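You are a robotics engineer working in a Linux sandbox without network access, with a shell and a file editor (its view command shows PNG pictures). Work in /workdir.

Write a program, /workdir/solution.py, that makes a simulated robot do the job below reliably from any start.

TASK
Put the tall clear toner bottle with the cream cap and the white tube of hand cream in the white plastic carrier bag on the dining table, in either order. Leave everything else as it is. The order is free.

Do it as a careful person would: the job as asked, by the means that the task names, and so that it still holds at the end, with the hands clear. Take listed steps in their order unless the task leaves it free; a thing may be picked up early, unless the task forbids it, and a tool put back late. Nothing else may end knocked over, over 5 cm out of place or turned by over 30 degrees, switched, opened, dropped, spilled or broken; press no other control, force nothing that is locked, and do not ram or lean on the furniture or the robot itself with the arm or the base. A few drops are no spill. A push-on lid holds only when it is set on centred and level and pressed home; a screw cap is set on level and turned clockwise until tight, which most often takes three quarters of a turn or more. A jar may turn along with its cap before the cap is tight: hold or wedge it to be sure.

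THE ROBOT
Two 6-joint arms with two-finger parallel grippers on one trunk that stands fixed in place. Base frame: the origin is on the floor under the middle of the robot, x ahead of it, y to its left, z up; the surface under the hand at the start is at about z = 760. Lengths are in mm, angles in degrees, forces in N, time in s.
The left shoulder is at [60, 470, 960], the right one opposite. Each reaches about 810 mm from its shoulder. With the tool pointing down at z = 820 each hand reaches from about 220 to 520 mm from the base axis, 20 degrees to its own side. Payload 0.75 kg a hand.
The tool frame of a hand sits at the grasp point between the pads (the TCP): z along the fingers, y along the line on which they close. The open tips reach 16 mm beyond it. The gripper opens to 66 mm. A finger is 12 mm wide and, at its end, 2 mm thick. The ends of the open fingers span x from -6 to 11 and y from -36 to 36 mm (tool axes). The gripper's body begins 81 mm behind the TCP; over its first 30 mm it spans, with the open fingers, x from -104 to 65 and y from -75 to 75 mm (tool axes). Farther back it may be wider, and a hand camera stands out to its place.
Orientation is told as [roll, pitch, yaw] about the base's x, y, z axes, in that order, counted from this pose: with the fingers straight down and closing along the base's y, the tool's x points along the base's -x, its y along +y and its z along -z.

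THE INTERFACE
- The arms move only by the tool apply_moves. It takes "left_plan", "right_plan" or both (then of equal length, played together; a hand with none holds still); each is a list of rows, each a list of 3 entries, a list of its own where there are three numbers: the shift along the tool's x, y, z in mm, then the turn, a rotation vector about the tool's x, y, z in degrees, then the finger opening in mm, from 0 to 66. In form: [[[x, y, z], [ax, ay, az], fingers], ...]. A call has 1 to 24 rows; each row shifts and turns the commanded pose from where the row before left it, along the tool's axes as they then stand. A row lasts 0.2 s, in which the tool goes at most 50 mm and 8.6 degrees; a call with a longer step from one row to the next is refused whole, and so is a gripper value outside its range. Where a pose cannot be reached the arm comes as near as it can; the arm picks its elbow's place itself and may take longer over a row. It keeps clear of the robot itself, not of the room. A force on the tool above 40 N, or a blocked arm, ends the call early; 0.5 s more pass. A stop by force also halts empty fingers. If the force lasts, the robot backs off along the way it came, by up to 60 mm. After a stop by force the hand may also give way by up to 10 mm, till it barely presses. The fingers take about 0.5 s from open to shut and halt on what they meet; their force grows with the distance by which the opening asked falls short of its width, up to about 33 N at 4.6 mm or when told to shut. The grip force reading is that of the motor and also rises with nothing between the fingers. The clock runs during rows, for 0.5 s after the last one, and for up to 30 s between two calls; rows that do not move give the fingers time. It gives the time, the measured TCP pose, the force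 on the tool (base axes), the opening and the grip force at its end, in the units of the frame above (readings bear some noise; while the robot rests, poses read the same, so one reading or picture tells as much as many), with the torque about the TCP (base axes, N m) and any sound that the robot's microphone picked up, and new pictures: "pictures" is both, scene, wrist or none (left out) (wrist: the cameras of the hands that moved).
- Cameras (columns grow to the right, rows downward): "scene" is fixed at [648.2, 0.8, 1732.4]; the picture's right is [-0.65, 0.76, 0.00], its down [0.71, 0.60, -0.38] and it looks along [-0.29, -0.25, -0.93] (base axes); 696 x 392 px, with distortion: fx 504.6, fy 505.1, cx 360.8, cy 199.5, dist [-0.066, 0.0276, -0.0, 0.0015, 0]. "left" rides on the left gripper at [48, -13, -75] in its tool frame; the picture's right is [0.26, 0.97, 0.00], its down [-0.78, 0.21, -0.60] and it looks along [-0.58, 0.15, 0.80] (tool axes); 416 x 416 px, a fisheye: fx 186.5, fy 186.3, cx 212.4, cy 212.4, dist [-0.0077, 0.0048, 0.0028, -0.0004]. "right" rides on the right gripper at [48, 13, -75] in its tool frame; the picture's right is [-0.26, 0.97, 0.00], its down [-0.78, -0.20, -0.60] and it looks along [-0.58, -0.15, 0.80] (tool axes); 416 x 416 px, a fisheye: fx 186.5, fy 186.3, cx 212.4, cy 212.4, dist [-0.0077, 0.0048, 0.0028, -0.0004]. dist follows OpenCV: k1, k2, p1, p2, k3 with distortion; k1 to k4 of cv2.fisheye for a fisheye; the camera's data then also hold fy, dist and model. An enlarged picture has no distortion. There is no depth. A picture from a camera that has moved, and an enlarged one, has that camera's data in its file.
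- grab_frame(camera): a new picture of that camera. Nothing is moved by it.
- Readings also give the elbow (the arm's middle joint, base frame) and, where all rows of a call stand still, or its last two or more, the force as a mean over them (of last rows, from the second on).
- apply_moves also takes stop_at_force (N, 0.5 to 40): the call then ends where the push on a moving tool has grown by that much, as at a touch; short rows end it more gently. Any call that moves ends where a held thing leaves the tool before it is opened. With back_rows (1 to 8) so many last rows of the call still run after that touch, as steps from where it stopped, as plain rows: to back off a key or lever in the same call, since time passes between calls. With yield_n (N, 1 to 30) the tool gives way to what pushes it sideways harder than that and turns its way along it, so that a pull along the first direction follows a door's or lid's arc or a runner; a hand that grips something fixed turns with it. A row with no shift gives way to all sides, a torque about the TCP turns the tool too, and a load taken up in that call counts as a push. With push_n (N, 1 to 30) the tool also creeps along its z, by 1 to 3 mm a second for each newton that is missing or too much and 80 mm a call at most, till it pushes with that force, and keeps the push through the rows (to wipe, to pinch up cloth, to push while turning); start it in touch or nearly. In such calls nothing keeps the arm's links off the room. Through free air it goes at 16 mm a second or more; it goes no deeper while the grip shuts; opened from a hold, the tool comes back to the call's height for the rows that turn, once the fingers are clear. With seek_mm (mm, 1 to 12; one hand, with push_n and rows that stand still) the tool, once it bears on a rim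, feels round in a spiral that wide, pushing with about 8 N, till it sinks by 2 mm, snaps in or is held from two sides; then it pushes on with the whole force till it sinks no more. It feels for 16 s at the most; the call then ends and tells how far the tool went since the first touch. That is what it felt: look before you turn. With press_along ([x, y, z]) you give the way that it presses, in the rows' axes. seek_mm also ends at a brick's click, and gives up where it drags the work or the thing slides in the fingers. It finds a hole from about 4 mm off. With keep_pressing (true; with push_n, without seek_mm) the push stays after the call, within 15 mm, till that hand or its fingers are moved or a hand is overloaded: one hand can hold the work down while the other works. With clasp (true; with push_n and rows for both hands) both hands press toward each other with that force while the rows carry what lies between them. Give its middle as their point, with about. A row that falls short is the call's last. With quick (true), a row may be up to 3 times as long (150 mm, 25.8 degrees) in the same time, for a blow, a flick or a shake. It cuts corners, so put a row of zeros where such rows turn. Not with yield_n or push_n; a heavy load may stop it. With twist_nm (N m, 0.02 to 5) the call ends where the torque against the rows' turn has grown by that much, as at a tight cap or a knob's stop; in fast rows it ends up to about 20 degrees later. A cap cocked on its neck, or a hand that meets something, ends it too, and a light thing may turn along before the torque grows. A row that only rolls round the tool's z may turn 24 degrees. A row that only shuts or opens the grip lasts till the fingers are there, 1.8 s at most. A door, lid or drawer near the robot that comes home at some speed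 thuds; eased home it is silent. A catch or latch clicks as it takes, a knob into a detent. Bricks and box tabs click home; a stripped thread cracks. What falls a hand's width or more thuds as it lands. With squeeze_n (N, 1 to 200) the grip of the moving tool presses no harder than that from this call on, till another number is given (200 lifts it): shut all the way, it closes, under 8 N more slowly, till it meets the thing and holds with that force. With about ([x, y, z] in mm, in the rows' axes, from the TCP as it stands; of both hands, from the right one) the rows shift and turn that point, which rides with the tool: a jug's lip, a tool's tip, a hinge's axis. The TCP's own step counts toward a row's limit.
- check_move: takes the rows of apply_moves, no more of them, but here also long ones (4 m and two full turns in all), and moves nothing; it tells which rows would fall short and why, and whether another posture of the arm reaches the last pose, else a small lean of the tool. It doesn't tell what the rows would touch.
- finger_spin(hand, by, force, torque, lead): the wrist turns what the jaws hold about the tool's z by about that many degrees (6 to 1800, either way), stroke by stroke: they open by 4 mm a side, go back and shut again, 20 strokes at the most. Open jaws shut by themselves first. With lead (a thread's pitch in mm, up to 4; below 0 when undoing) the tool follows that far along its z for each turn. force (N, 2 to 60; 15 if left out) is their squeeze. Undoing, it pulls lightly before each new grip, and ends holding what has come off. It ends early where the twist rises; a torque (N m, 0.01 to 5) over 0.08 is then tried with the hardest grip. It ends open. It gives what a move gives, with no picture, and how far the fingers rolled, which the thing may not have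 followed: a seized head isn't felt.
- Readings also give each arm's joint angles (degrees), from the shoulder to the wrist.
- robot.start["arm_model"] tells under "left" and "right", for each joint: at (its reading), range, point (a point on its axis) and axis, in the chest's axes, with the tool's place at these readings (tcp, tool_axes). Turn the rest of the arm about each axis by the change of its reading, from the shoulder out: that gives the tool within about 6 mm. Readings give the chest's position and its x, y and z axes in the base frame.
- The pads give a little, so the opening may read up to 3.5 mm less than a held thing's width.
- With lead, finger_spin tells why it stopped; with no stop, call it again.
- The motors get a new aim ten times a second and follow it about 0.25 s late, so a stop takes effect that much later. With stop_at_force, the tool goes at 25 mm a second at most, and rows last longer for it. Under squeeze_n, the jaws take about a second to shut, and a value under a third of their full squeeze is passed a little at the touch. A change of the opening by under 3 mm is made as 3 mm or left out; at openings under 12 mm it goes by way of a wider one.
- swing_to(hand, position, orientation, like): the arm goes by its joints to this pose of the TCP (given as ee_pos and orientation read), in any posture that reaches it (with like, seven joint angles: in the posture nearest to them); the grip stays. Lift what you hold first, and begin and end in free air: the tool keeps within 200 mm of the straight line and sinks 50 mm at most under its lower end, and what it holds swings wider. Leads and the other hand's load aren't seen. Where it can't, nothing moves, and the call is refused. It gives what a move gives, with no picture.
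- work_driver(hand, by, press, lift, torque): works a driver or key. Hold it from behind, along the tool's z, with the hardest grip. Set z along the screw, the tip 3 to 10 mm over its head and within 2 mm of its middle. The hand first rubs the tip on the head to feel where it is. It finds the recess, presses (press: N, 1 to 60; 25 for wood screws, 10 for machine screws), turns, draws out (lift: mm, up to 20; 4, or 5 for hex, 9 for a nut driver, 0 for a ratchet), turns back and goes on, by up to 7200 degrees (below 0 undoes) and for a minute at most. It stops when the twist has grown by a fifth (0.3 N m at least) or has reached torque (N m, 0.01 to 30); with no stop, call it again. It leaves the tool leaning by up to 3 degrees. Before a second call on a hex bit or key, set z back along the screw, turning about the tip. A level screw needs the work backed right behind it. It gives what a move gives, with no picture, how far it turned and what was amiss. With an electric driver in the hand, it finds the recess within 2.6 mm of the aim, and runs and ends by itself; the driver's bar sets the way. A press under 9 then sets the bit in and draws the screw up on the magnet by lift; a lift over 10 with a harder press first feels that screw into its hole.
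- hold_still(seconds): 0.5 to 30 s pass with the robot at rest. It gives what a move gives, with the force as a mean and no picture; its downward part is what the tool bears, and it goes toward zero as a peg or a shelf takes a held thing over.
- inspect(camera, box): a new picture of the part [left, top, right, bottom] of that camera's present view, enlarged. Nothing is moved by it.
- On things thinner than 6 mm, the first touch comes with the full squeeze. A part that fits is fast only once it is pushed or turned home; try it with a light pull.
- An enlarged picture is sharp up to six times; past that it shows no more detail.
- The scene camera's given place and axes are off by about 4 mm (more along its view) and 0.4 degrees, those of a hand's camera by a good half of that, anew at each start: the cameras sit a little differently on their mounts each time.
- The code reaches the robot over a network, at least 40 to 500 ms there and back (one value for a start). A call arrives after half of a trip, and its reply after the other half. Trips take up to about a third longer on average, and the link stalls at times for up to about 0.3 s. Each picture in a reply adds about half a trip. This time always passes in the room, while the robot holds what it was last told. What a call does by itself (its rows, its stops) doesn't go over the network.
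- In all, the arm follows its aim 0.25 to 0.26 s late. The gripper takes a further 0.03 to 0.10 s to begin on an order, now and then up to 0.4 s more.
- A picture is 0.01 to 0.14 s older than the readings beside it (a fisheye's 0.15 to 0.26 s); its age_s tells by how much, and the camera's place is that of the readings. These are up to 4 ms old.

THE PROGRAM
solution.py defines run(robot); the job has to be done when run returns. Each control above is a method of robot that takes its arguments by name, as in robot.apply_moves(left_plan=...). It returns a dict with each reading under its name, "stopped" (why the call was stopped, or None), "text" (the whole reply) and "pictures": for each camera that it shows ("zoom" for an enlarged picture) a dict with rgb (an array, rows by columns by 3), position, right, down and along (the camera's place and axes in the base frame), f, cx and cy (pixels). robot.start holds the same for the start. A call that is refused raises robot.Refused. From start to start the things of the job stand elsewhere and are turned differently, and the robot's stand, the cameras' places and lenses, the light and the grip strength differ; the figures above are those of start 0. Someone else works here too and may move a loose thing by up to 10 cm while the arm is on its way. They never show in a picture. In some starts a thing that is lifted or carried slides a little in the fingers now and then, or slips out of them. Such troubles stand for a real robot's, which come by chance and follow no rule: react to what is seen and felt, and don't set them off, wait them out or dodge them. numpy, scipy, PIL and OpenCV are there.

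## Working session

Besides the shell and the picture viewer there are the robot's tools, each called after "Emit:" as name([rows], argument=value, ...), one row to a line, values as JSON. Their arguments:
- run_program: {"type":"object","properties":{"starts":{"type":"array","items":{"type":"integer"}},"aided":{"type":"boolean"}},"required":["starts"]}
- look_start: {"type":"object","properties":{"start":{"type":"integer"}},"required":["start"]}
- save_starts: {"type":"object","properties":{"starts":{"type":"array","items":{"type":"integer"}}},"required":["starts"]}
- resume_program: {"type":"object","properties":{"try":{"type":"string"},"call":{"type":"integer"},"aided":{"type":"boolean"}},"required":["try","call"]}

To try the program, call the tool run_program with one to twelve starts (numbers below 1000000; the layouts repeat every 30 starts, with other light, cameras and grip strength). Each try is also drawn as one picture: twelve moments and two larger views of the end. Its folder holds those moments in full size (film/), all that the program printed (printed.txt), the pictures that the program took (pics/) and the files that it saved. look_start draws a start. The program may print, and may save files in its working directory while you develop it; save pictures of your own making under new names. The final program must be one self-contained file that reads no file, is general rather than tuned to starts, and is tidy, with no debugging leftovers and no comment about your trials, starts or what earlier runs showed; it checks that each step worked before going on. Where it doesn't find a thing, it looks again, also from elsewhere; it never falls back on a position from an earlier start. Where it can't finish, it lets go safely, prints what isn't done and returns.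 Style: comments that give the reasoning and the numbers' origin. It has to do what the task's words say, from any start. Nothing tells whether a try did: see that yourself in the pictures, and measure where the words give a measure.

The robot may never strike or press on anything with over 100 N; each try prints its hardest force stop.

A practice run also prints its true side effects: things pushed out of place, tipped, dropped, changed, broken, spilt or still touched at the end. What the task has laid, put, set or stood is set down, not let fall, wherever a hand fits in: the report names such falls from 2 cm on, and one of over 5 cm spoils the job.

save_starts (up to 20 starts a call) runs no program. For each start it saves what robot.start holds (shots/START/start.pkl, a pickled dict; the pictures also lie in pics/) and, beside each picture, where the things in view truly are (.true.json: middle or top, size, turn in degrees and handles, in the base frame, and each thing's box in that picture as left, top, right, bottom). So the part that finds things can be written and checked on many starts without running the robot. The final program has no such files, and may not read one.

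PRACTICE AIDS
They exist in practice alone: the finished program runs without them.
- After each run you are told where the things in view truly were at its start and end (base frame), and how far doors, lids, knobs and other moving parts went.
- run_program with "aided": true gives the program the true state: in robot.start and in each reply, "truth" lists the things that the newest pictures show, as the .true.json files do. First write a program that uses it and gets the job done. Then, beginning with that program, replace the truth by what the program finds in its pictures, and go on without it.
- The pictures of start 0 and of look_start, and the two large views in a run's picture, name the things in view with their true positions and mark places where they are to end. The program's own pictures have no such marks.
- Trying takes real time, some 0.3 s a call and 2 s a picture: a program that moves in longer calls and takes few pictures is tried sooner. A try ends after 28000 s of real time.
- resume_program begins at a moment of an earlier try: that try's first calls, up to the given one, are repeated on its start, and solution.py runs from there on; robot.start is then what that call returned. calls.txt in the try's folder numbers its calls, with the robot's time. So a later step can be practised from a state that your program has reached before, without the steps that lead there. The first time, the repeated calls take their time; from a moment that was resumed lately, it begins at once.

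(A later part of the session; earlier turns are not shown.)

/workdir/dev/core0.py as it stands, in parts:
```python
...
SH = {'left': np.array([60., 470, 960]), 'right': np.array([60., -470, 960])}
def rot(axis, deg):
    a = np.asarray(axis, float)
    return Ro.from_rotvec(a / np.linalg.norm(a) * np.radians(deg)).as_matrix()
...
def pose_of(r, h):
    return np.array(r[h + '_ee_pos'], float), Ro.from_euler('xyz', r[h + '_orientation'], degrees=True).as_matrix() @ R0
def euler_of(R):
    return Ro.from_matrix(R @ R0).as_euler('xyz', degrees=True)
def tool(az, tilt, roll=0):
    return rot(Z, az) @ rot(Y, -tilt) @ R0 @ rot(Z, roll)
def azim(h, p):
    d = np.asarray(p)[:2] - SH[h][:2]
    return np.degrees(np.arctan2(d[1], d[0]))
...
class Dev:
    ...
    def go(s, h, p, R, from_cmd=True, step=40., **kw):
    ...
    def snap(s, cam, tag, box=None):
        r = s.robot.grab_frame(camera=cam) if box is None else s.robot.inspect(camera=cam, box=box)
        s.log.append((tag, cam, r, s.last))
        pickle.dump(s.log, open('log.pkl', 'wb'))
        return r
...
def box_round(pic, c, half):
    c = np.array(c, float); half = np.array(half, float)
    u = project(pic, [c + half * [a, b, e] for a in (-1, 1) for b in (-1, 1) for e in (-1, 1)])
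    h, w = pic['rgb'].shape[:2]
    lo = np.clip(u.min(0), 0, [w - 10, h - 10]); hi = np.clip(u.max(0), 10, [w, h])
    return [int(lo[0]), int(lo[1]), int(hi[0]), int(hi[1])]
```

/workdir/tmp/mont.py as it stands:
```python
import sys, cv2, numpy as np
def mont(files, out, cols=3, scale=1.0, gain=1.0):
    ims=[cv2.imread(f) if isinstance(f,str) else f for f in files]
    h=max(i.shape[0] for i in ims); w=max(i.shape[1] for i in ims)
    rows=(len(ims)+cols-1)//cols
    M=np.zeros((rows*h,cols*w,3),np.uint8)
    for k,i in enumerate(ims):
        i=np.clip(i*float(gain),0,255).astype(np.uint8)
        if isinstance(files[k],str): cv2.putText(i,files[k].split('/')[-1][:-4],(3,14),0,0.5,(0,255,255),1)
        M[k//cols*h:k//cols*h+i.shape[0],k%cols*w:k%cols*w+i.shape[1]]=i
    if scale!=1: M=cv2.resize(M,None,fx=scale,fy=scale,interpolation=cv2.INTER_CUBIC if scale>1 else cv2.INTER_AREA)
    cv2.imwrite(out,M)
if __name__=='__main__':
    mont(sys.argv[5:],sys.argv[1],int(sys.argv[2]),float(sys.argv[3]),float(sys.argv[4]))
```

View /workdir/tmp/a.png

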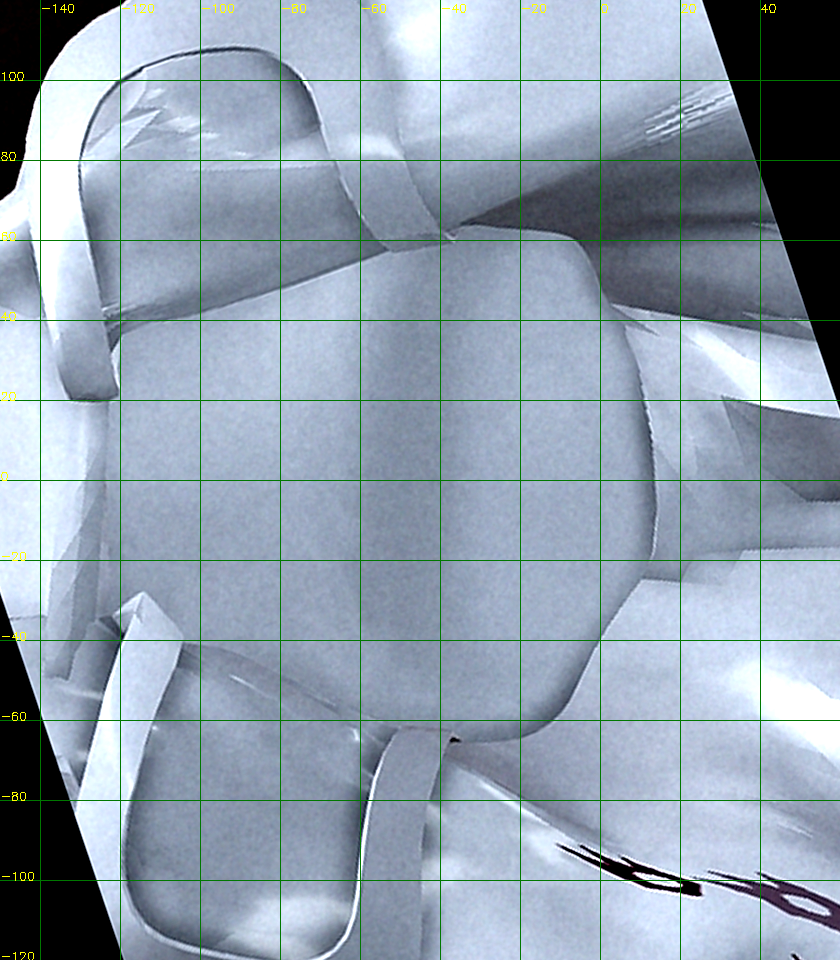

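```bash
cd /workdir; cat >> dev/core0.py <<'E'
UP = np.array([59.5, 300.]); FORE = 300.; HAND = 199.8
def fk(h, q):
    s = 1 if h == 'right' else -1
    A = rot(Z, s * q[0]) @ rot(Y, q[1]); e = SH[h] + A @ [UP[0], 0, UP[1]]
    B = A @ rot(Y, q[3]); w = e + B @ [0, 0, FORE]
    R = B @ rot(Z, s * q[4]) @ rot(Y, q[5]) @ rot(Z, s * q[6])
    return w + HAND * R[:, 2], R
def ik(h, p, R):
    s = 1 if h == 'right' else -1
    w = p - HAND * R[:, 2] - SH[h]; d = np.linalg.norm(w); L = np.linalg.norm(UP)
    if d > L + FORE - 1: return []
    q1 = np.degrees(np.arctan2(w[1], w[0])); el = np.degrees(np.arctan2(np.hypot(w[0], w[1]), w[2]))
    a = np.degrees(np.arccos((L * L + d * d - FORE**2) / (2 * L * d))); b = np.degrees(np.arccos((FORE**2 + d * d - L * L) / (2 * FORE * d)))
    q2 = el - a - np.degrees(np.arctan2(*UP)); q4 = el + b - q2
    W = (rot(Z, q1) @ rot(Y, q2 + q4)).T @ R
    q6 = np.degrees(np.arccos(np.clip(W[2, 2], -1, 1))); q5 = np.degrees(np.arctan2(W[1, 2], W[0, 2])); q7 = np.degrees(np.arctan2(W[2, 1], -W[2, 0]))
    wrap = lambda a: (a + 180) % 360 - 180
    return [np.array([s * q1, q2, 0, q4, s * q5, q6, s * q7]), np.array([s * q1, q2, 0, q4, s * wrap(q5 + 180), -q6, s * wrap(q7 + 180)])]
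def nearest(h, p, R, q):
    return min(ik(h, np.array(p, float), R), key=lambda c: np.abs(c - q).sum())
def swing(d, h, p, R, like=None):
    q = nearest(h, p, R, np.array(d.last[h + '_joint angles']) * [1, 1, 1, 1, 0, 1, 0] if like is None else like)
    d.last = d.robot.swing_to(hand=h, position=list(map(float, p)), orientation=euler_of(R).tolist(), like=q.tolist())
    d.cmd[h] = (np.array(p, float), R)
    a, Q = pose_of(d.last, h)
    print(h, 'swing', p, q, 'err', a - p, np.degrees(Ro.from_matrix(Q @ R.T).as_rotvec()), 'J', d.last[h + '_joint angles'], d.last['stopped'], 't', d.last['t'])
def grip(d, h, w, **kw):
    d.grip[h] = w
    d.last = d.robot.apply_moves(**{h + '_plan': [[[0, 0, 0], [0, 0, 0], w]] * 3}, **kw)
    print('grip', w, d.last[h + '_gripper_width'], d.last[h + '_grasp_force'], d.last['stopped'])
def truth(d, show=True):
    r = d.last
    T = {t['name']: t for t in r['truth']}
    if show:
        for n in ('toner bottle', 'toner bottle cap', 'hand cream tube', 'plastic carrier bag'):
            if n in T: print('    ', {k: v for k, v in T[n].items() if k not in ('size', 'box')})
    return T
E
cat dev/core0.py - > solution.py <<'E'
def run(robot):
    d = Dev(robot)
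    T = truth(d)
    g = np.array(T['plastic carrier bag']['centre']); b = np.array(T['toner bottle']['centre'])
    d.go('right', [300, -400, 1100], tool(0, 0))
    d.go('left', [300, 300, 1100], tool(0, 0))
    az = azim('right', b); R = tool(az, 70); p = np.r_[b[:2], 880]
    swing(d, 'right', p - 100 * R[:, 2] + [0, 0, 100], R)
    d.go('right', p - 100 * R[:, 2], R); d.snap('right', 'w')
    d.go('right', p - 50 * R[:, 2], R, step=15); d.snap('right', 'w')
    d.go('right', p + 5 * R[:, 2], R, step=15); d.snap('right', 'w')
    grip(d, 'right', 0, squeeze_n=25); d.snap('right', 'w'); truth(d)
    d.go('right', p + [0, 0, 120], R, step=15); d.snap('right', 'w'); truth(d)
    print(d.last['text'])
E
```

```text
(no output)
```

Emit:
run_program(starts=[5], aided=true)

```text
start 5: the program ran to its end; ended at 19 s after 13 calls; force stops 0; side effects: toner bottle is still touched; picture: runs/006_start5/film.png
truly, at the start (base frame, mm): toner bottle middle [403.0, -85.0, 859.0], turned -126.0 degrees; plastic carrier bag middle [644.0, -248.0, 806.0]; hand cream tube middle [440.0, 86.0, 830.0], turned 54.0 degrees; toner bottle cap middle [403.0, -85.0, 953.0], turned -126.0 degrees
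truly, at the end (base frame, mm): toner bottle middle [396.0, -87.0, 958.0], turned -126.0 degrees; plastic carrier bag middle [644.0, -248.0, 806.0]; hand cream tube middle [440.0, 86.0, 830.0], turned 54.0 degrees; toner bottle cap middle [393.0, -84.0, 1052.0], turned -126.0 degrees
nt [ 340.5 -155.2  914.2] err [-0.6 -1.3  0.7] [-0.   0.1  0.1] F [2.6, 2.0, 7.7] J [48.0, 7.0, 0.0, 145.8, -0.6, -42.6, 0.4] w 66.0 None t 8.6
right want [ 371.7 -120.1  897.1] err [-3.4 -5.  -3.7] [-0.2  0.4  0.1] F [-6.5, -10.0, 3.6] J [48.1, 16.2, 0.0, 137.1, -0.4, -42.9, 0.3] w 66.0 None t 10.7
right want [406.1 -81.5 878.3] err [-2.9 -3.2 -4.8] [-0.4  0.6 -0. ] F [-9.1, -7.6, 5.9] J [48.3, 25.3, 0.0, 125.4, -0.1, -40.0, 0.2] w 66.0 None t 12.8
grip 0 43.4 22.4 None
     {'name': 'toner bottle', 'centre': [399.0, -82.0, 860.0], 'yaw': -126.0, 'tilt': 2, 'foot_top_z': [760.0, 960.0]}
     {'name': 'toner bottle cap', 'centre': [395.0, -80.0, 954.0], 'yaw': -126.0, 'tilt': 2, 'foot_top_z': [945.0, 963.0]}
     {'name': 'hand cream tube', 'centre': [440.0, 86.0, 830.0], 'yaw': 54.0, 'tilt': 0, 'foot_top_z': [760.0, 900.0]}
     {'name': 'plastic carrier bag', 'centre': [644.0, -248.0, 806.0], 'corners': [[787.0, -334.0, 817.0], [773.0, -108.0, 831.0], [510.0, -141.0, 831.0], [514.0, -362.0, 801.0]], 'top_z': 860.0}
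right want [ 403.  -85. 1000.] err [ -2.8  -3.3 -30.1] [-2.3  2.3 -0. ] F [-0.3, -0.3, -13.3] J [48.3, 8.5, 0.0, 123.0, -0.2, -18.1, 0.3] w 43.4 None t 18.5
     {'name': 'toner bottle', 'centre': [396.0, -87.0, 957.0], 'yaw': -126.0, 'tilt': 3, 'foot_top_z': [857.0, 1058.0]}
     {'name': 'toner bottle cap', 'centre': [393.0, -84.0, 1052.0], 'yaw': -126.0, 'tilt': 3, 'foot_top_z': [1043.0, 1061.0]}
     {'name': 'hand cream tube', 'centre': [440.0, 86.0, 830.0], 'yaw': 54.0, 'tilt': 0, 'foot_top_z': [760.0, 900.0]}
     {'name': 'plastic carrier bag', 'centre': [644.0, -248.0, 806.0], 'corners': [[787.0, -334.0, 817.0], [773.0, -108.0, 831.0], [510.0, -141.0, 831.0], [514.0, -362.0, 801.0]], 'top_z': 860.0}
t: 18.5
left_ee_pos: [300.4, 300.3, 1099.1]
left_orientation: [-0.1, 0.3, 0.2]
left_wrist_force: [5.9, -4.7, 1.3]
left_moment: [-0.06, -0.19, 0.02]
left_gripper_width: 66.0
left_grasp_force: 0.0
left_joint angles: [35.0, -11.8, 0.0, 95.5, 0.3, 96.6, 35.2]
left_elbow: [57.0, 472.0, 1266.0]
right_ee_pos: [400.2, -88.3, 969.9]
right_orientation: [0.5, -66.7, 47.8]
right_wrist_force: [-0.3, -0.3, -13.3]
right_moment: [0.29, -0.25, 0.0]
right_gripper_width: 43.4
right_grasp_force: 22.1
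right_joint angles: [48.3, 8.5, 0.0, 123.0, -0.2, -18.1, 0.3]
right_elbow: [129.0, -393.0, 1248.0]
right joints allow a turn about the tool's z of: [170.0, -170.0]
chest position: [-0.3, 0.0, 960.2]
chest axes: [[1.0, 0.0, 0.0], [0.0, 1.0, 0.0], [0.0, 0.0, 1.0]]
```

```bash
cd /workdir; python3 tmp/mont.py tmp/a.png 5 1 1.2 runs/006_start5/pics/0[0-9][1-9]_right.png runs/006_start5/pics/010_right.png 2>&1 | tail -1; ls runs/006_start5/pics; python3 tmp/mont.py tmp/a.png 3 1.2 1.2 $(ls runs/006_start5/pics/*_right.png)
```

```text
AttributeError: 'NoneType' object has no attribute 'shape'
000_left.json
000_left.png
000_right.json
000_right.png
000_scene.json
000_scene.png
006_right.json
006_right.png
008_right.json
008_right.png
011_right.json
011_right.png
013_right.json
013_right.png
016_right.json
016_right.png
```

View /workdir/tmp/a.png

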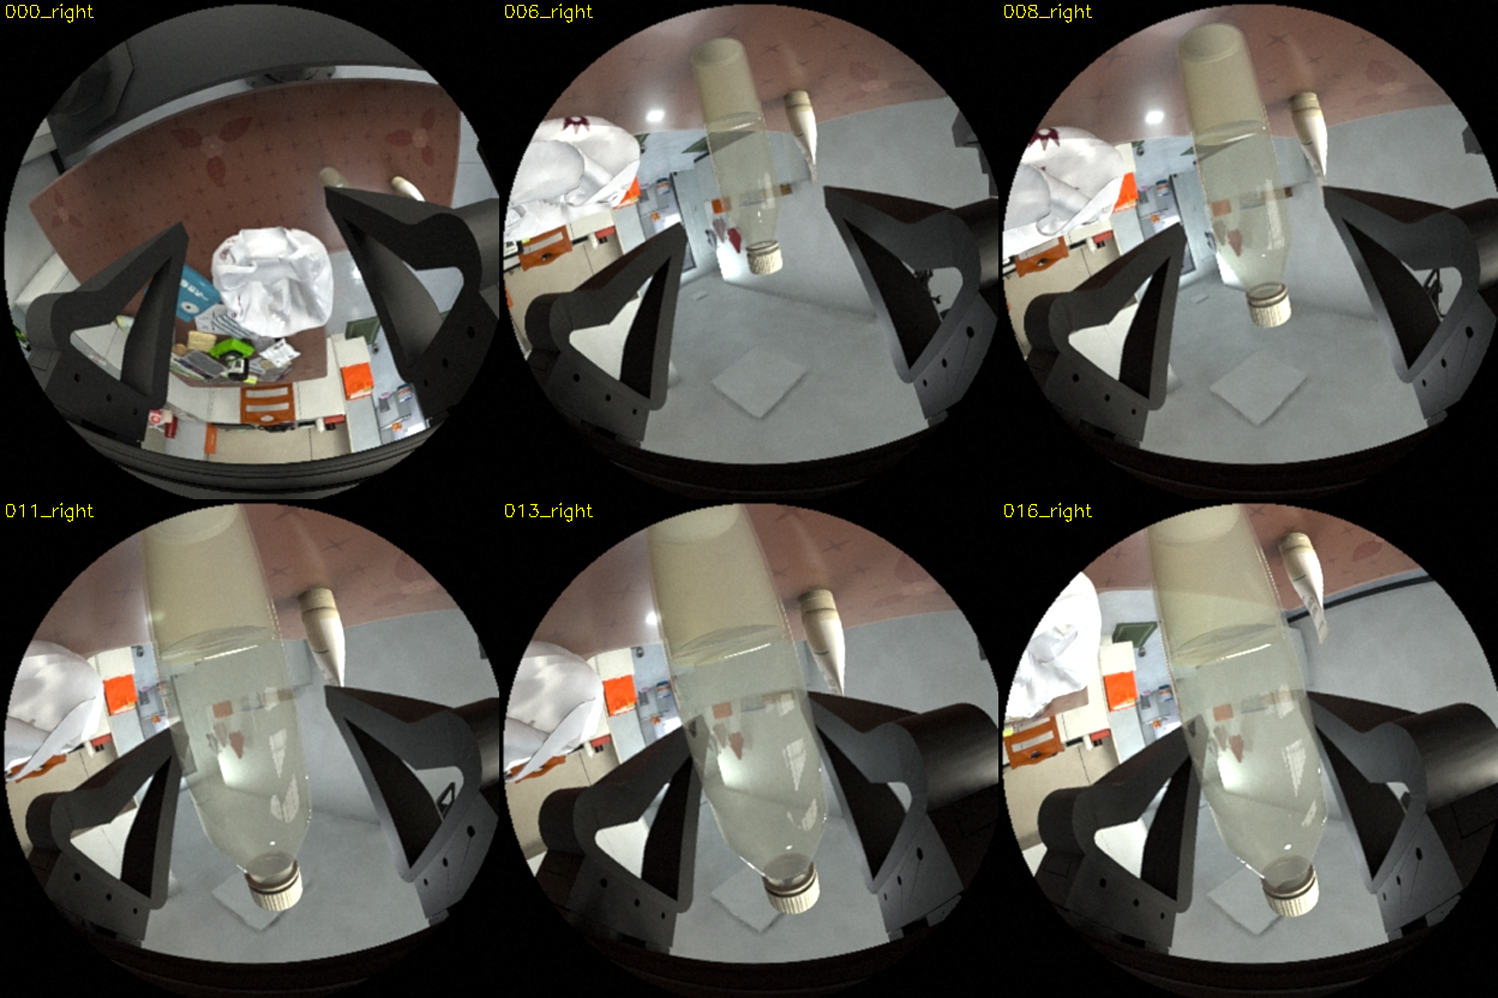

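```bash
cd /workdir; cat >> dev/core0.py <<'E'
def unit(v): v = np.asarray(v, float); return v / np.linalg.norm(v)
def frame_for(u_tool, a, zwant):
    """tool orientation that lays the held axis along a, with tool z as near zwant as possible"""
    def basis(u, z):
        e = unit(z - (z @ u) * u); return np.array([u, e, np.cross(u, e)]).T
    return basis(unit(a), unit(zwant)) @ basis(unit(u_tool), Z).T
def go_true(d, h, p, R, n=2, step=15, tol=4):
    p = np.array(p, float)
    q, Q = pose_of(d.last, h); c, C = d.cmd[h]
    off = c - q; dR = C @ Q.T
    d.go(h, p + off * [0, 0, 1] * 0.5, R, step=step)
    for i in range(n):
        q, Q = pose_of(d.last, h); c, C = d.cmd[h]
        if np.linalg.norm(q - p) < tol: break
        d.go(h, c + (p - q), R @ Q.T @ C, step=step)
    print('   reached', pose_of(d.last, h)[0] - p)
E
cat dev/core0.py - > solution.py <<'E'
def run(robot):
    d = Dev(robot)
    T = truth(d); d.grip['right'] = 0
    g = np.array(T['plastic carrier bag']['centre']) * [1, 1, 0]
    pic = robot.grab_frame(camera='scene')['pictures']['scene']
    box = box_round(pic, g + [-20, 0, 806], [160, 140, 50])
    p, R = pose_of(d.last, 'right')
    b = np.array(T['toner bottle']['centre']); a = unit(np.array(T['toner bottle cap']['centre']) - b)
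    u = R.T @ a; foot = R.T @ (b - 99 * a - p); print(u, foot)
    d.cmd['right'] = (np.array([403, -85, 1000.]), tool(azim('right', [403, -85]), 70))
    swing(d, 'left', [430, 120, 1020], tool(-55, 30))
    def put(f, elev, az=-90, first=False):
        a = np.array([np.cos(np.radians(az)) * np.cos(np.radians(elev)), np.sin(np.radians(az)) * np.cos(np.radians(elev)), np.sin(np.radians(elev))])
        R = frame_for(u, a, [0.4, 0, -1]); p = g + f - R @ foot
        print('ik', ik('right', p, R))
        if first: swing(d, 'right', p, R)
        go_true(d, 'right', p, R)
        truth(d); d.snap('scene', 'z', box); d.snap('right', 'w')
    put([-55, 15, 920], 40, first=True)
    put([-55, 25, 800], 40)
    put([-55, 70, 792], 30)
    put([-55, 105, 790], 20)
    put([-55, 120, 788], 8)
    put([-55, 120, 786], 0)
    grip(d, 'right', 60); truth(d); d.snap('scene', 'z', box); d.snap('right', 'w')
    c, C = d.cmd['right']
    d.go('right', c + [-30, -30, 150], C, step=15); truth(d); d.snap('scene', 'z', box); d.snap('right', 'w')
    d.go('right', c + [-200, -200, 250], C); truth(d); d.snap('scene', 'z', box)
    d.last = robot.hold_still(seconds=3); truth(d)
E
```

```text
(no output)
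```

Emit:
resume_program(try="runs/006_start5", call=13, aided=true)

```text
start 5: the program crashed; ended at 22 s after 3 calls; force stops 0; side effects: toner bottle is still touched; picture: runs/007_start5/film.png
truly, at the start (base frame, mm): toner bottle middle [403.0, -85.0, 859.0], turned -126.0 degrees; plastic carrier bag middle [644.0, -248.0, 806.0]; hand cream tube middle [440.0, 86.0, 830.0], turned 54.0 degrees; toner bottle cap middle [403.0, -85.0, 953.0], turned -126.0 degrees
truly, at the end (base frame, mm): toner bottle middle [396.0, -87.0, 959.0], turned -126.0 degrees; plastic carrier bag middle [644.0, -248.0, 806.0]; hand cream tube middle [440.0, 86.0, 830.0], turned 54.0 degrees; toner bottle cap middle [394.0, -83.0, 1054.0], turned -126.0 degrees
     {'name': 'toner bottle', 'centre': [396.0, -88.0, 958.0], 'yaw': -126.0, 'tilt': 3, 'foot_top_z': [857.0, 1058.0]}
     {'name': 'toner bottle cap', 'centre': [393.0, -84.0, 1052.0], 'yaw': -126.0, 'tilt': 3, 'foot_top_z': [1043.0, 1061.0]}
     {'name': 'hand cream tube', 'centre': [440.0, 86.0, 830.0], 'yaw': 54.0, 'tilt': 0, 'foot_top_z': [760.0, 900.0]}
     {'name': 'plastic carrier bag', 'centre': [644.0, -248.0, 806.0], 'corners': [[787.0, -334.0, 817.0], [773.0, -108.0, 831.0], [510.0, -141.0, 831.0], [514.0, -362.0, 801.0]], 'top_z': 860.0}
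[-0.9  0.1 -0.4] [103.4  -2.4  40.7]
left swing [430, 120, 1020] [ 40.6  11.1   0.   88.5   9.1  51.6 -18.2] err [-2.5  4.4 -7.7] [1.2 1.1 0.3] J [40.5, 11.3, 0.0, 89.2, 8.8, 52.3, -17.9] None t 21.4
ik [array([ 23.9,  26.1,   0. ,  71.6, -24.8,  65.7, 109.6]), array([ 23.9,  26.1,   0. ,  71.6, 155.2, -65.7, -70.4])]
Traceback (most recent call last):
  File "solution.py", line 138, in run
    put([-55, 15, 920], 40, first=True)
    ~~~^^^^^^^^^^^^^^^^^^^^^^^^^^^^^^^^
  File "solution.py", line 135, in put
    if first: swing(d, 'right', p, R)
              ~~~~~^^^^^^^^^^^^^^^^^^
  File "solution.py", line 89, in swing
    d.last = d.robot.swing_to(hand=h, position=list(map(float, p)), orientation=euler_of(R).tolist(), like=q.tolist())
             ~~~~~~~~~~~~~~~~^^^^^^^^^^^^^^^^^^^^^^^^^^^^^^^^^^^^^^^^^^^^^^^^^^^^^^^^^^^^^^^^^^^^^^^^^^^^^^^^^^^^^^^^^
Refused: it found no way there; nothing moved
```

```bash
cd /workdir; python3 - <<'E'
s=open('solution.py').read()
s=s.replace("        if first: swing(d, 'right', p, R)\n","        if first:\n            d.go('right', [480, -250, 1060], tool(azim('right', [480, -250]), 35)); d.go('right', p, R)\n")
open('solution.py','w').write(s)
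E
```

```text
(no output)
```

Emit:
resume_program(try="runs/006_start5", call=13, aided=true)

```text
start 5: the program ran to its end; ended at 62 s after 37 calls; force stops 0; side effects: none; picture: runs/008_start5/film.png
truly, at the start (base frame, mm): toner bottle middle [403.0, -85.0, 859.0], turned -126.0 degrees; plastic carrier bag middle [644.0, -248.0, 806.0]; hand cream tube middle [440.0, 86.0, 830.0], turned 54.0 degrees; toner bottle cap middle [403.0, -85.0, 953.0], turned -126.0 degrees
truly, at the end (base frame, mm): toner bottle middle [582.0, -223.0, 784.0], turned 177.0 degrees; plastic carrier bag middle [620.0, -243.0, 796.0]; hand cream tube middle [440.0, 86.0, 830.0], turned 54.0 degrees; toner bottle cap middle [578.0, -317.0, 784.0], turned 177.0 degrees; overshoe pouch middle [659.0, -524.0, 769.0], turned -150.0 degrees
truly, parts that move: wipe pack lid turns from 0 (shut) to 160 (open) degrees: -0 at the start, -0 to -0 on the way, -0 at the end
 -223.0, 783.0], 'yaw': 179.0, 'tilt': 90, 'foot_top_z': [754.0, 813.0]}
     {'name': 'toner bottle cap', 'centre': [580.0, -317.0, 783.0], 'yaw': 179.0, 'tilt': 90, 'foot_top_z': [766.0, 800.0]}
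     {'name': 'hand cream tube', 'centre': [440.0, 86.0, 830.0], 'yaw': 54.0, 'tilt': 0, 'foot_top_z': [760.0, 900.0]}
     {'name': 'plastic carrier bag', 'centre': [631.0, -241.0, 796.0], 'corners': [[777.0, -315.0, 818.0], [755.0, -99.0, 829.0], [492.0, -144.0, 825.0], [502.0, -357.0, 795.0]], 'top_z': 849.0}
right want [ 556.3 -269.2  934.8] err [ -1.4  -0.6 -25.4] [-0.8  2.6  0.5] F [11.6, 3.5, -5.8] J [16.0, 24.6, 0.0, 89.8, 23.9, 44.0, 90.8] w 60.3 None t 54.4
     {'name': 'toner bottle', 'centre': [582.0, -223.0, 784.0], 'yaw': 177.0, 'tilt': 90, 'foot_top_z': [755.0, 813.0]}
     {'name': 'toner bottle cap', 'centre': [578.0, -317.0, 784.0], 'yaw': 177.0, 'tilt': 90, 'foot_top_z': [767.0, 801.0]}
     {'name': 'hand cream tube', 'centre': [440.0, 86.0, 830.0], 'yaw': 54.0, 'tilt': 0, 'foot_top_z': [760.0, 900.0]}
     {'name': 'plastic carrier bag', 'centre': [620.0, -243.0, 796.0], 'corners': [[765.0, -318.0, 818.0], [735.0, -93.0, 829.0], [474.0, -154.0, 824.0], [500.0, -368.0, 795.0]], 'top_z': 849.0}
right want [ 386.3 -439.2 1034.8] err [ 2.7  1.1 -8.9] [-0.   1.6  0.2] F [13.5, -1.6, 2.0] J [-9.7, -15.6, 0.0, 118.3, 29.0, 64.4, 69.5] w 60.3 None t 57.6
     {'name': 'toner bottle', 'centre': [582.0, -223.0, 784.0], 'yaw': 177.0, 'tilt': 90, 'foot_top_z': [755.0, 813.0]}
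     {'name': 'toner bottle cap', 'centre': [578.0, -317.0, 784.0], 'yaw': 177.0, 'tilt': 90, 'foot_top_z': [767.0, 801.0]}
     {'name': 'hand cream tube', 'centre': [440.0, 86.0, 830.0], 'yaw': 54.0, 'tilt': 0, 'foot_top_z': [760.0, 900.0]}
     {'name': 'plastic carrier bag', 'centre': [620.0, -243.0, 796.0], 'corners': [[765.0, -318.0, 818.0], [735.0, -93.0, 829.0], [474.0, -154.0, 824.0], [500.0, -368.0, 795.0]], 'top_z': 849.0}
     {'name': 'toner bottle', 'centre': [582.0, -223.0, 784.0], 'yaw': 177.0, 'tilt': 90, 'foot_top_z': [755.0, 813.0]}
     {'name': 'toner bottle cap', 'centre': [578.0, -317.0, 784.0], 'yaw': 177.0, 'tilt': 90, 'foot_top_z': [767.0, 801.0]}
     {'name': 'hand cream tube', 'centre': [440.0, 86.0, 830.0], 'yaw': 54.0, 'tilt': 0, 'foot_top_z': [760.0, 900.0]}
     {'name': 'plastic carrier bag', 'centre': [620.0, -243.0, 796.0], 'corners': [[765.0, -318.0, 818.0], [735.0, -93.0, 829.0], [474.0, -154.0, 824.0], [500.0, -368.0, 795.0]], 'top_z': 849.0}
```

```bash
cd /workdir; grep -v "hand cream" runs/008_start5/printed.txt | cut -c1-220 | head -70; python3 tmp/mont.py tmp/a.png 3 1 1.2 $(ls runs/008_start5/pics/*_zoom.png); python3 tmp/mont.py tmp/b.png 4 1 1.0 $(ls runs/008_start5/pics/*_right.png | tail -8)
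```

```text
     {'name': 'toner bottle', 'centre': [396.0, -88.0, 958.0], 'yaw': -126.0, 'tilt': 3, 'foot_top_z': [857.0, 1058.0]}
     {'name': 'toner bottle cap', 'centre': [393.0, -84.0, 1052.0], 'yaw': -126.0, 'tilt': 3, 'foot_top_z': [1043.0, 1061.0]}
     {'name': 'plastic carrier bag', 'centre': [644.0, -248.0, 806.0], 'corners': [[787.0, -334.0, 817.0], [773.0, -108.0, 831.0], [510.0, -141.0, 831.0], [514.0, -362.0, 801.0]], 'top_z': 860.0}
[-0.9  0.1 -0.4] [103.6  -2.3  40.7]
left swing [430, 120, 1020] [ 40.6  11.1   0.   88.5   9.1  51.6 -18.2] err [-2.1  4.4 -8.1] [1.2 1.3 0. ] J [40.4, 11.4, 0.0, 89.1, 9.0, 52.4, -18.3] None t 21.3
ik [array([ 23.8,  26.1,   0. ,  71.6, -24.8,  65.7, 109.6]), array([ 23.8,  26.1,   0. ,  71.6, 155.2, -65.7, -70.4])]
right want [ 480. -250. 1060.] err [-5.3 -0.9 -7.9] [-0.2  0.8  0.1] F [-13.2, -6.8, -7.3] J [27.7, 0.0, 0.0, 98.1, 0.4, 47.7, -0.2] w 43.4 None t 23.6
right want [ 586.7 -320.8  988.4] err [-3.5  0.5 -9.7] [-0.4  1.   0.5] F [-19.0, -8.0, -5.4] J [24.0, 26.2, 0.0, 73.1, -24.7, 65.0, 109.4] w 43.4 None t 27.3
right want [ 586.7 -320.8  993.3] err [ -2.9  -0.3 -11.3] [-0.3  1.1 -0.2] F [-17.8, -8.4, -6.1] J [23.9, 26.5, 0.0, 71.9, -24.5, 66.2, 109.4] w 43.4 None t 28.3
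right want [ 589.6 -320.5  999.7] err [ -3.6  -0.2 -14.1] [-0.5  2.   0.2] F [-14.8, -5.7, -5.1] J [23.8, 26.5, 0.0, 71.3, -24.3, 66.2, 108.8] w 43.4 None t 29.3
   reached [-0.7  0.1 -2.8]
     {'name': 'toner bottle', 'centre': [586.0, -308.0, 981.0], 'yaw': 133.0, 'tilt': 50, 'foot_top_z': [892.0, 1070.0]}
     {'name': 'toner bottle cap', 'centre': [586.0, -380.0, 1042.0], 'yaw': 133.0, 'tilt': 50, 'foot_top_z': [1022.0, 1061.0]}
     {'name': 'plastic carrier bag', 'centre': [644.0, -248.0, 806.0], 'corners': [[787.0, -334.0, 817.0], [773.0, -108.0, 831.0], [510.0, -141.0, 831.0], [514.0, -362.0, 801.0]], 'top_z': 860.0}
ik [array([ 24.9,  34.1,   0. ,  82.1, -30.5,  49.8, 120.7]), array([ 24.9,  34.1,   0. ,  82.1, 149.5, -49.8, -59.3])]
right want [ 586.7 -310.8  875.5] err [-1.6 -2.  -3.8] [ 0.2  0.6 -0.3] F [3.0, 1.9, 5.3] J [24.6, 33.6, 0.0, 81.9, -29.4, 50.6, 119.7] w 43.4 None t 32.9
right want [ 588.3 -308.8  872.2] err [-3.2 -1.8 -6.6] [-0.3  1.2 -0.2] F [-4.2, -1.6, 2.9] J [25.0, 34.4, 0.0, 81.9, -30.5, 50.2, 120.5] w 43.4 None t 33.9
   reached [-1.6  0.2 -2.8]
     {'name': 'toner bottle', 'centre': [585.0, -297.0, 860.0], 'yaw': 133.0, 'tilt': 50, 'foot_top_z': [771.0, 950.0]}
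     {'name': 'toner bottle cap', 'centre': [585.0, -369.0, 922.0], 'yaw': 133.0, 'tilt': 50, 'foot_top_z': [902.0, 941.0]}
     {'name': 'plastic carrier bag', 'centre': [644.0, -248.0, 805.0], 'corners': [[786.0, -334.0, 817.0], [773.0, -108.0, 830.0], [510.0, -141.0, 830.0], [514.0, -362.0, 801.0]], 'top_z': 860.0}
ik [array([ 25.1,  37.1,   0. ,  79.8, -19.5,  45.9, 118.9]), array([ 25.1,  37.1,   0. ,  79.8, 160.5, -45.9, -61.1])]
right want [ 586.5 -276.3  847.5] err [ -4.9  -2.6 -10.3] [-0.7  1.4 -0.3] F [-16.8, -7.1, 1.5] J [25.1, 37.5, 0.0, 80.1, -19.4, 46.6, 118.8] w 43.4 None t 36.3
right want [ 591.4 -273.7  854.6] err [ -5.8  -2.2 -14.9] [-0.7  1.9 -0.3] F [-10.1, -5.2, 0.3] J [25.1, 37.6, 0.0, 79.7, -19.1, 45.9, 118.6] w 43.4 None t 37.3
right want [ 592.3 -274.1  859.1] err [ -6.2  -1.2 -19. ] [-0.6  2.3 -0.1] F [-3.5, -1.7, -2.6] J [25.1, 37.6, 0.0, 79.6, -19.0, 45.7, 118.4] w 43.4 None t 38.3
   reached [-0.4  1.  -4.1]
     {'name': 'toner bottle', 'centre': [585.0, -261.0, 837.0], 'yaw': 137.0, 'tilt': 60, 'foot_top_z': [759.0, 914.0]}
     {'name': 'toner bottle cap', 'centre': [585.0, -343.0, 884.0], 'yaw': 137.0, 'tilt': 60, 'foot_top_z': [864.0, 904.0]}
     {'name': 'plastic carrier bag', 'centre': [643.0, -247.0, 804.0], 'corners': [[785.0, -334.0, 818.0], [772.0, -108.0, 830.0], [509.0, -142.0, 829.0], [512.0, -362.0, 799.0]], 'top_z': 858.0}
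ik [array([ 24.4,  39.3,   0. ,  79.5,  -7.3,  40.3, 114.1]), array([ 24.4,  39.3,   0. ,  79.5, 172.7, -40.3, -65.9])]
right want [ 586.4 -248.8  834. ] err [-4.2 -0.8 -6.5] [-0.8  0.7  0. ] F [-3.6, -0.7, 3.2] J [24.7, 38.7, 0.0, 79.6, -7.9, 41.8, 114.5] w 43.4 None t 40.7
right want [ 590.6 -248.1  830.9] err [-6.7 -1.1 -9.8] [-0.8  1.5 -0. ] F [-14.3, -4.8, 2.9] J [24.4, 39.5, 0.0, 79.6, -6.6, 40.7, 113.6] w 43.4 None t 41.7
right want [ 593.1 -247.7  834.3] err [ -7.2  -0.9 -12.6] [-0.5  2.  -0. ] F [-11.5, -3.5, 0.8] J [24.3, 39.6, 0.0, 79.4, -6.6, 40.3, 113.5] w 43.4 None t 42.7
   reached [-0.5  0.2 -2.7]
     {'name': 'toner bottle', 'centre': [585.0, -234.0, 820.0], 'yaw': 146.0, 'tilt': 70, 'foot_top_z': [757.0, 884.0]}
     {'name': 'toner bottle cap', 'centre': [585.0, -323.0, 852.0], 'yaw': 146.0, 'tilt': 70, 'foot_top_z': [832.0, 872.0]}
     {'name': 'plastic carrier bag', 'centre': [643.0, -247.0, 803.0], 'corners': [[772.0, -108.0, 830.0], [520.0, -130.0, 823.0], [512.0, -362.0, 799.0], [770.0, -349.0, 805.0]], 'top_z': 857.0}
ik [array([21.3, 41.1,  0. , 82.8, 13.2, 31.9, 99.1]), array([  21.3,   41.1,    0. ,   82.8, -166.8,  -31.9,  -80.9])]
right want [ 586.3 -238.7  806. ] err [-2.5  0.4 -5.1] [-0.6  0.4  0.4] F [-0.9, 1.1, 4.3] J [21.5, 40.8, 0.0, 82.8, 12.4, 32.7, 99.5] w 43.4 None t 45.2
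   reached [-2.5  0.4  1.2]
     {'name': 'toner bottle', 'centre': [582.0, -223.0, 802.0], 'yaw': 163.0, 'tilt': 81, 'foot_top_z': [755.0, 848.0]}
     {'name': 'toner bottle cap', 'centre': [583.0, -317.0, 816.0], 'yaw': 163.0, 'tilt': 81, 'foot_top_z': [796.0, 835.0]}
     {'name': 'plastic carrier bag', 'centre': [638.0, -245.0, 800.0], 'corners': [[781.0, -330.0, 817.0], [762.0, -104.0, 830.0], [499.0, -143.0, 825.0], [509.0, -362.0, 799.0]], 'top_z': 853.0}
ik [array([18.5, 42.9,  0. , 85.5, 33.2, 28.1, 81.2]), array([  18.5,   42.9,    0. ,   85.5, -146.8,  -28.1,  -98.8])]
right want [ 586.3 -239.2  784.8] err [-1.   1.8  0. ] [-0.3  0.3  0.3] F [2.3, 1.5, 7.7] J [18.8, 42.6, 0.0, 85.1, 31.9, 28.9, 82.4] w 43.4 None t 47.4
   reached [-1.   1.8  2.6]
     {'name': 'toner bottle', 'centre': [583.0, -222.0, 787.0], 'yaw': 180.0, 'tilt': 90, 'foot_top_z': [755.0, 820.0]}
     {'name': 'toner bottle cap', 'centre': [584.0, -317.0, 788.0], 'yaw': 180.0, 'tilt': 90, 'foot_top_z': [769.0, 806.0]}
     {'name': 'plastic carrier bag', 'centre': [636.0, -241.0, 797.0], 'corners': [[776.0, -323.0, 820.0], [759.0, -96.0, 828.0], [497.0, -145.0, 826.0], [508.0, -358.0, 795.0]], 'top_z': 850.0}
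grip 60 60.0 0.1 None
     {'name': 'toner bottle', 'centre': [583.0, -223.0, 783.0], 'yaw': 179.0, 'tilt': 90, 'foot_top_z': [754.0, 813.0]}
     {'name': 'toner bottle cap', 'centre': [580.0, -317.0, 783.0], 'yaw': 179.0, 'tilt': 90, 'foot_top_z': [766.0, 800.0]}
     {'name': 'plastic carrier bag', 'centre': [631.0, -241.0, 796.0], 'corners': [[777.0, -315.0, 818.0], [755.0, -99.0, 829.0], [492.0, -144.0, 825.0], [502.0, -357.0, 795.0]], 'top_z': 849.0}
right want [ 556.3 -269.2  934.8] err [ -1.4  -0.6 -25.4] [-0.8  2.6  0.5] F [11.6, 3.5, -5.8] J [16.0, 24.6, 0.0, 89.8, 23.9, 44.0, 90.8] w 60.3 None t 54.4
     {'name': 'toner bottle', 'centre': [582.0, -223.0, 784.0], 'yaw': 177.0, 'tilt': 90, 'foot_top_z': [755.0, 813.0]}
     {'name': 'toner bottle cap', 'centre': [578.0, -317.0, 784.0], 'yaw': 177.0, 'tilt': 90, 'foot_top_z': [767.0, 801.0]}
     {'name': 'plastic carrier bag', 'centre': [620.0, -243.0, 796.0], 'corners': [[765.0, -318.0, 818.0], [735.0, -93.0, 829.0], [474.0, -154.0, 824.0], [500.0, -368.0, 795.0]], 'top_z': 849.0}
right want [ 386.3 -439.2 1034.8] err [ 2.7  1.1 -8.9] [-0.   1.6  0.2] F [13.5, -1.6, 2.0] J [-9.7, -15.6, 0.0, 118.3, 29.0, 64.4, 69.5] w 60.3 None t 57.6
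     {'name': 'toner bottle', 'centre': [582.0, -223.0, 784.0], 'yaw': 177.0, 'tilt': 90, 'foot_top_z': [755.0, 813.0]}
     {'name': 'toner bottle cap', 'centre': [578.0, -317.0, 784.0], 'yaw': 177.0, 'tilt': 90, 'foot_top_z': [767.0, 801.0]}
     {'name': 'plastic carrier bag', 'centre': [620.0, -243.0, 796.0], 'corners': [[765.0, -318.0, 818.0], [735.0, -93.0, 829.0], [474.0, -154.0, 824.0], [500.0, -368.0, 795.0]], 'top_z': 849.0}
     {'name': 'toner bottle', 'centre': [582.0, -223.0, 784.0], 'yaw': 177.0, 'tilt': 90, 'foot_top_z': [755.0, 813.0]}
     {'name': 'toner bottle cap', 'centre': [578.0, -317.0, 784.0], 'yaw': 177.0, 'tilt': 90, 'foot_top_z': [767.0, 801.0]}
     {'name': 'plastic carrier bag', 'centre': [620.0, -243.0, 796.0], 'corners': [[765.0, -318.0, 818.0], [735.0, -93.0, 829.0], [474.0, -154.0, 824.0], [500.0, -368.0, 795.0]], 'top_z': 849.0}
```

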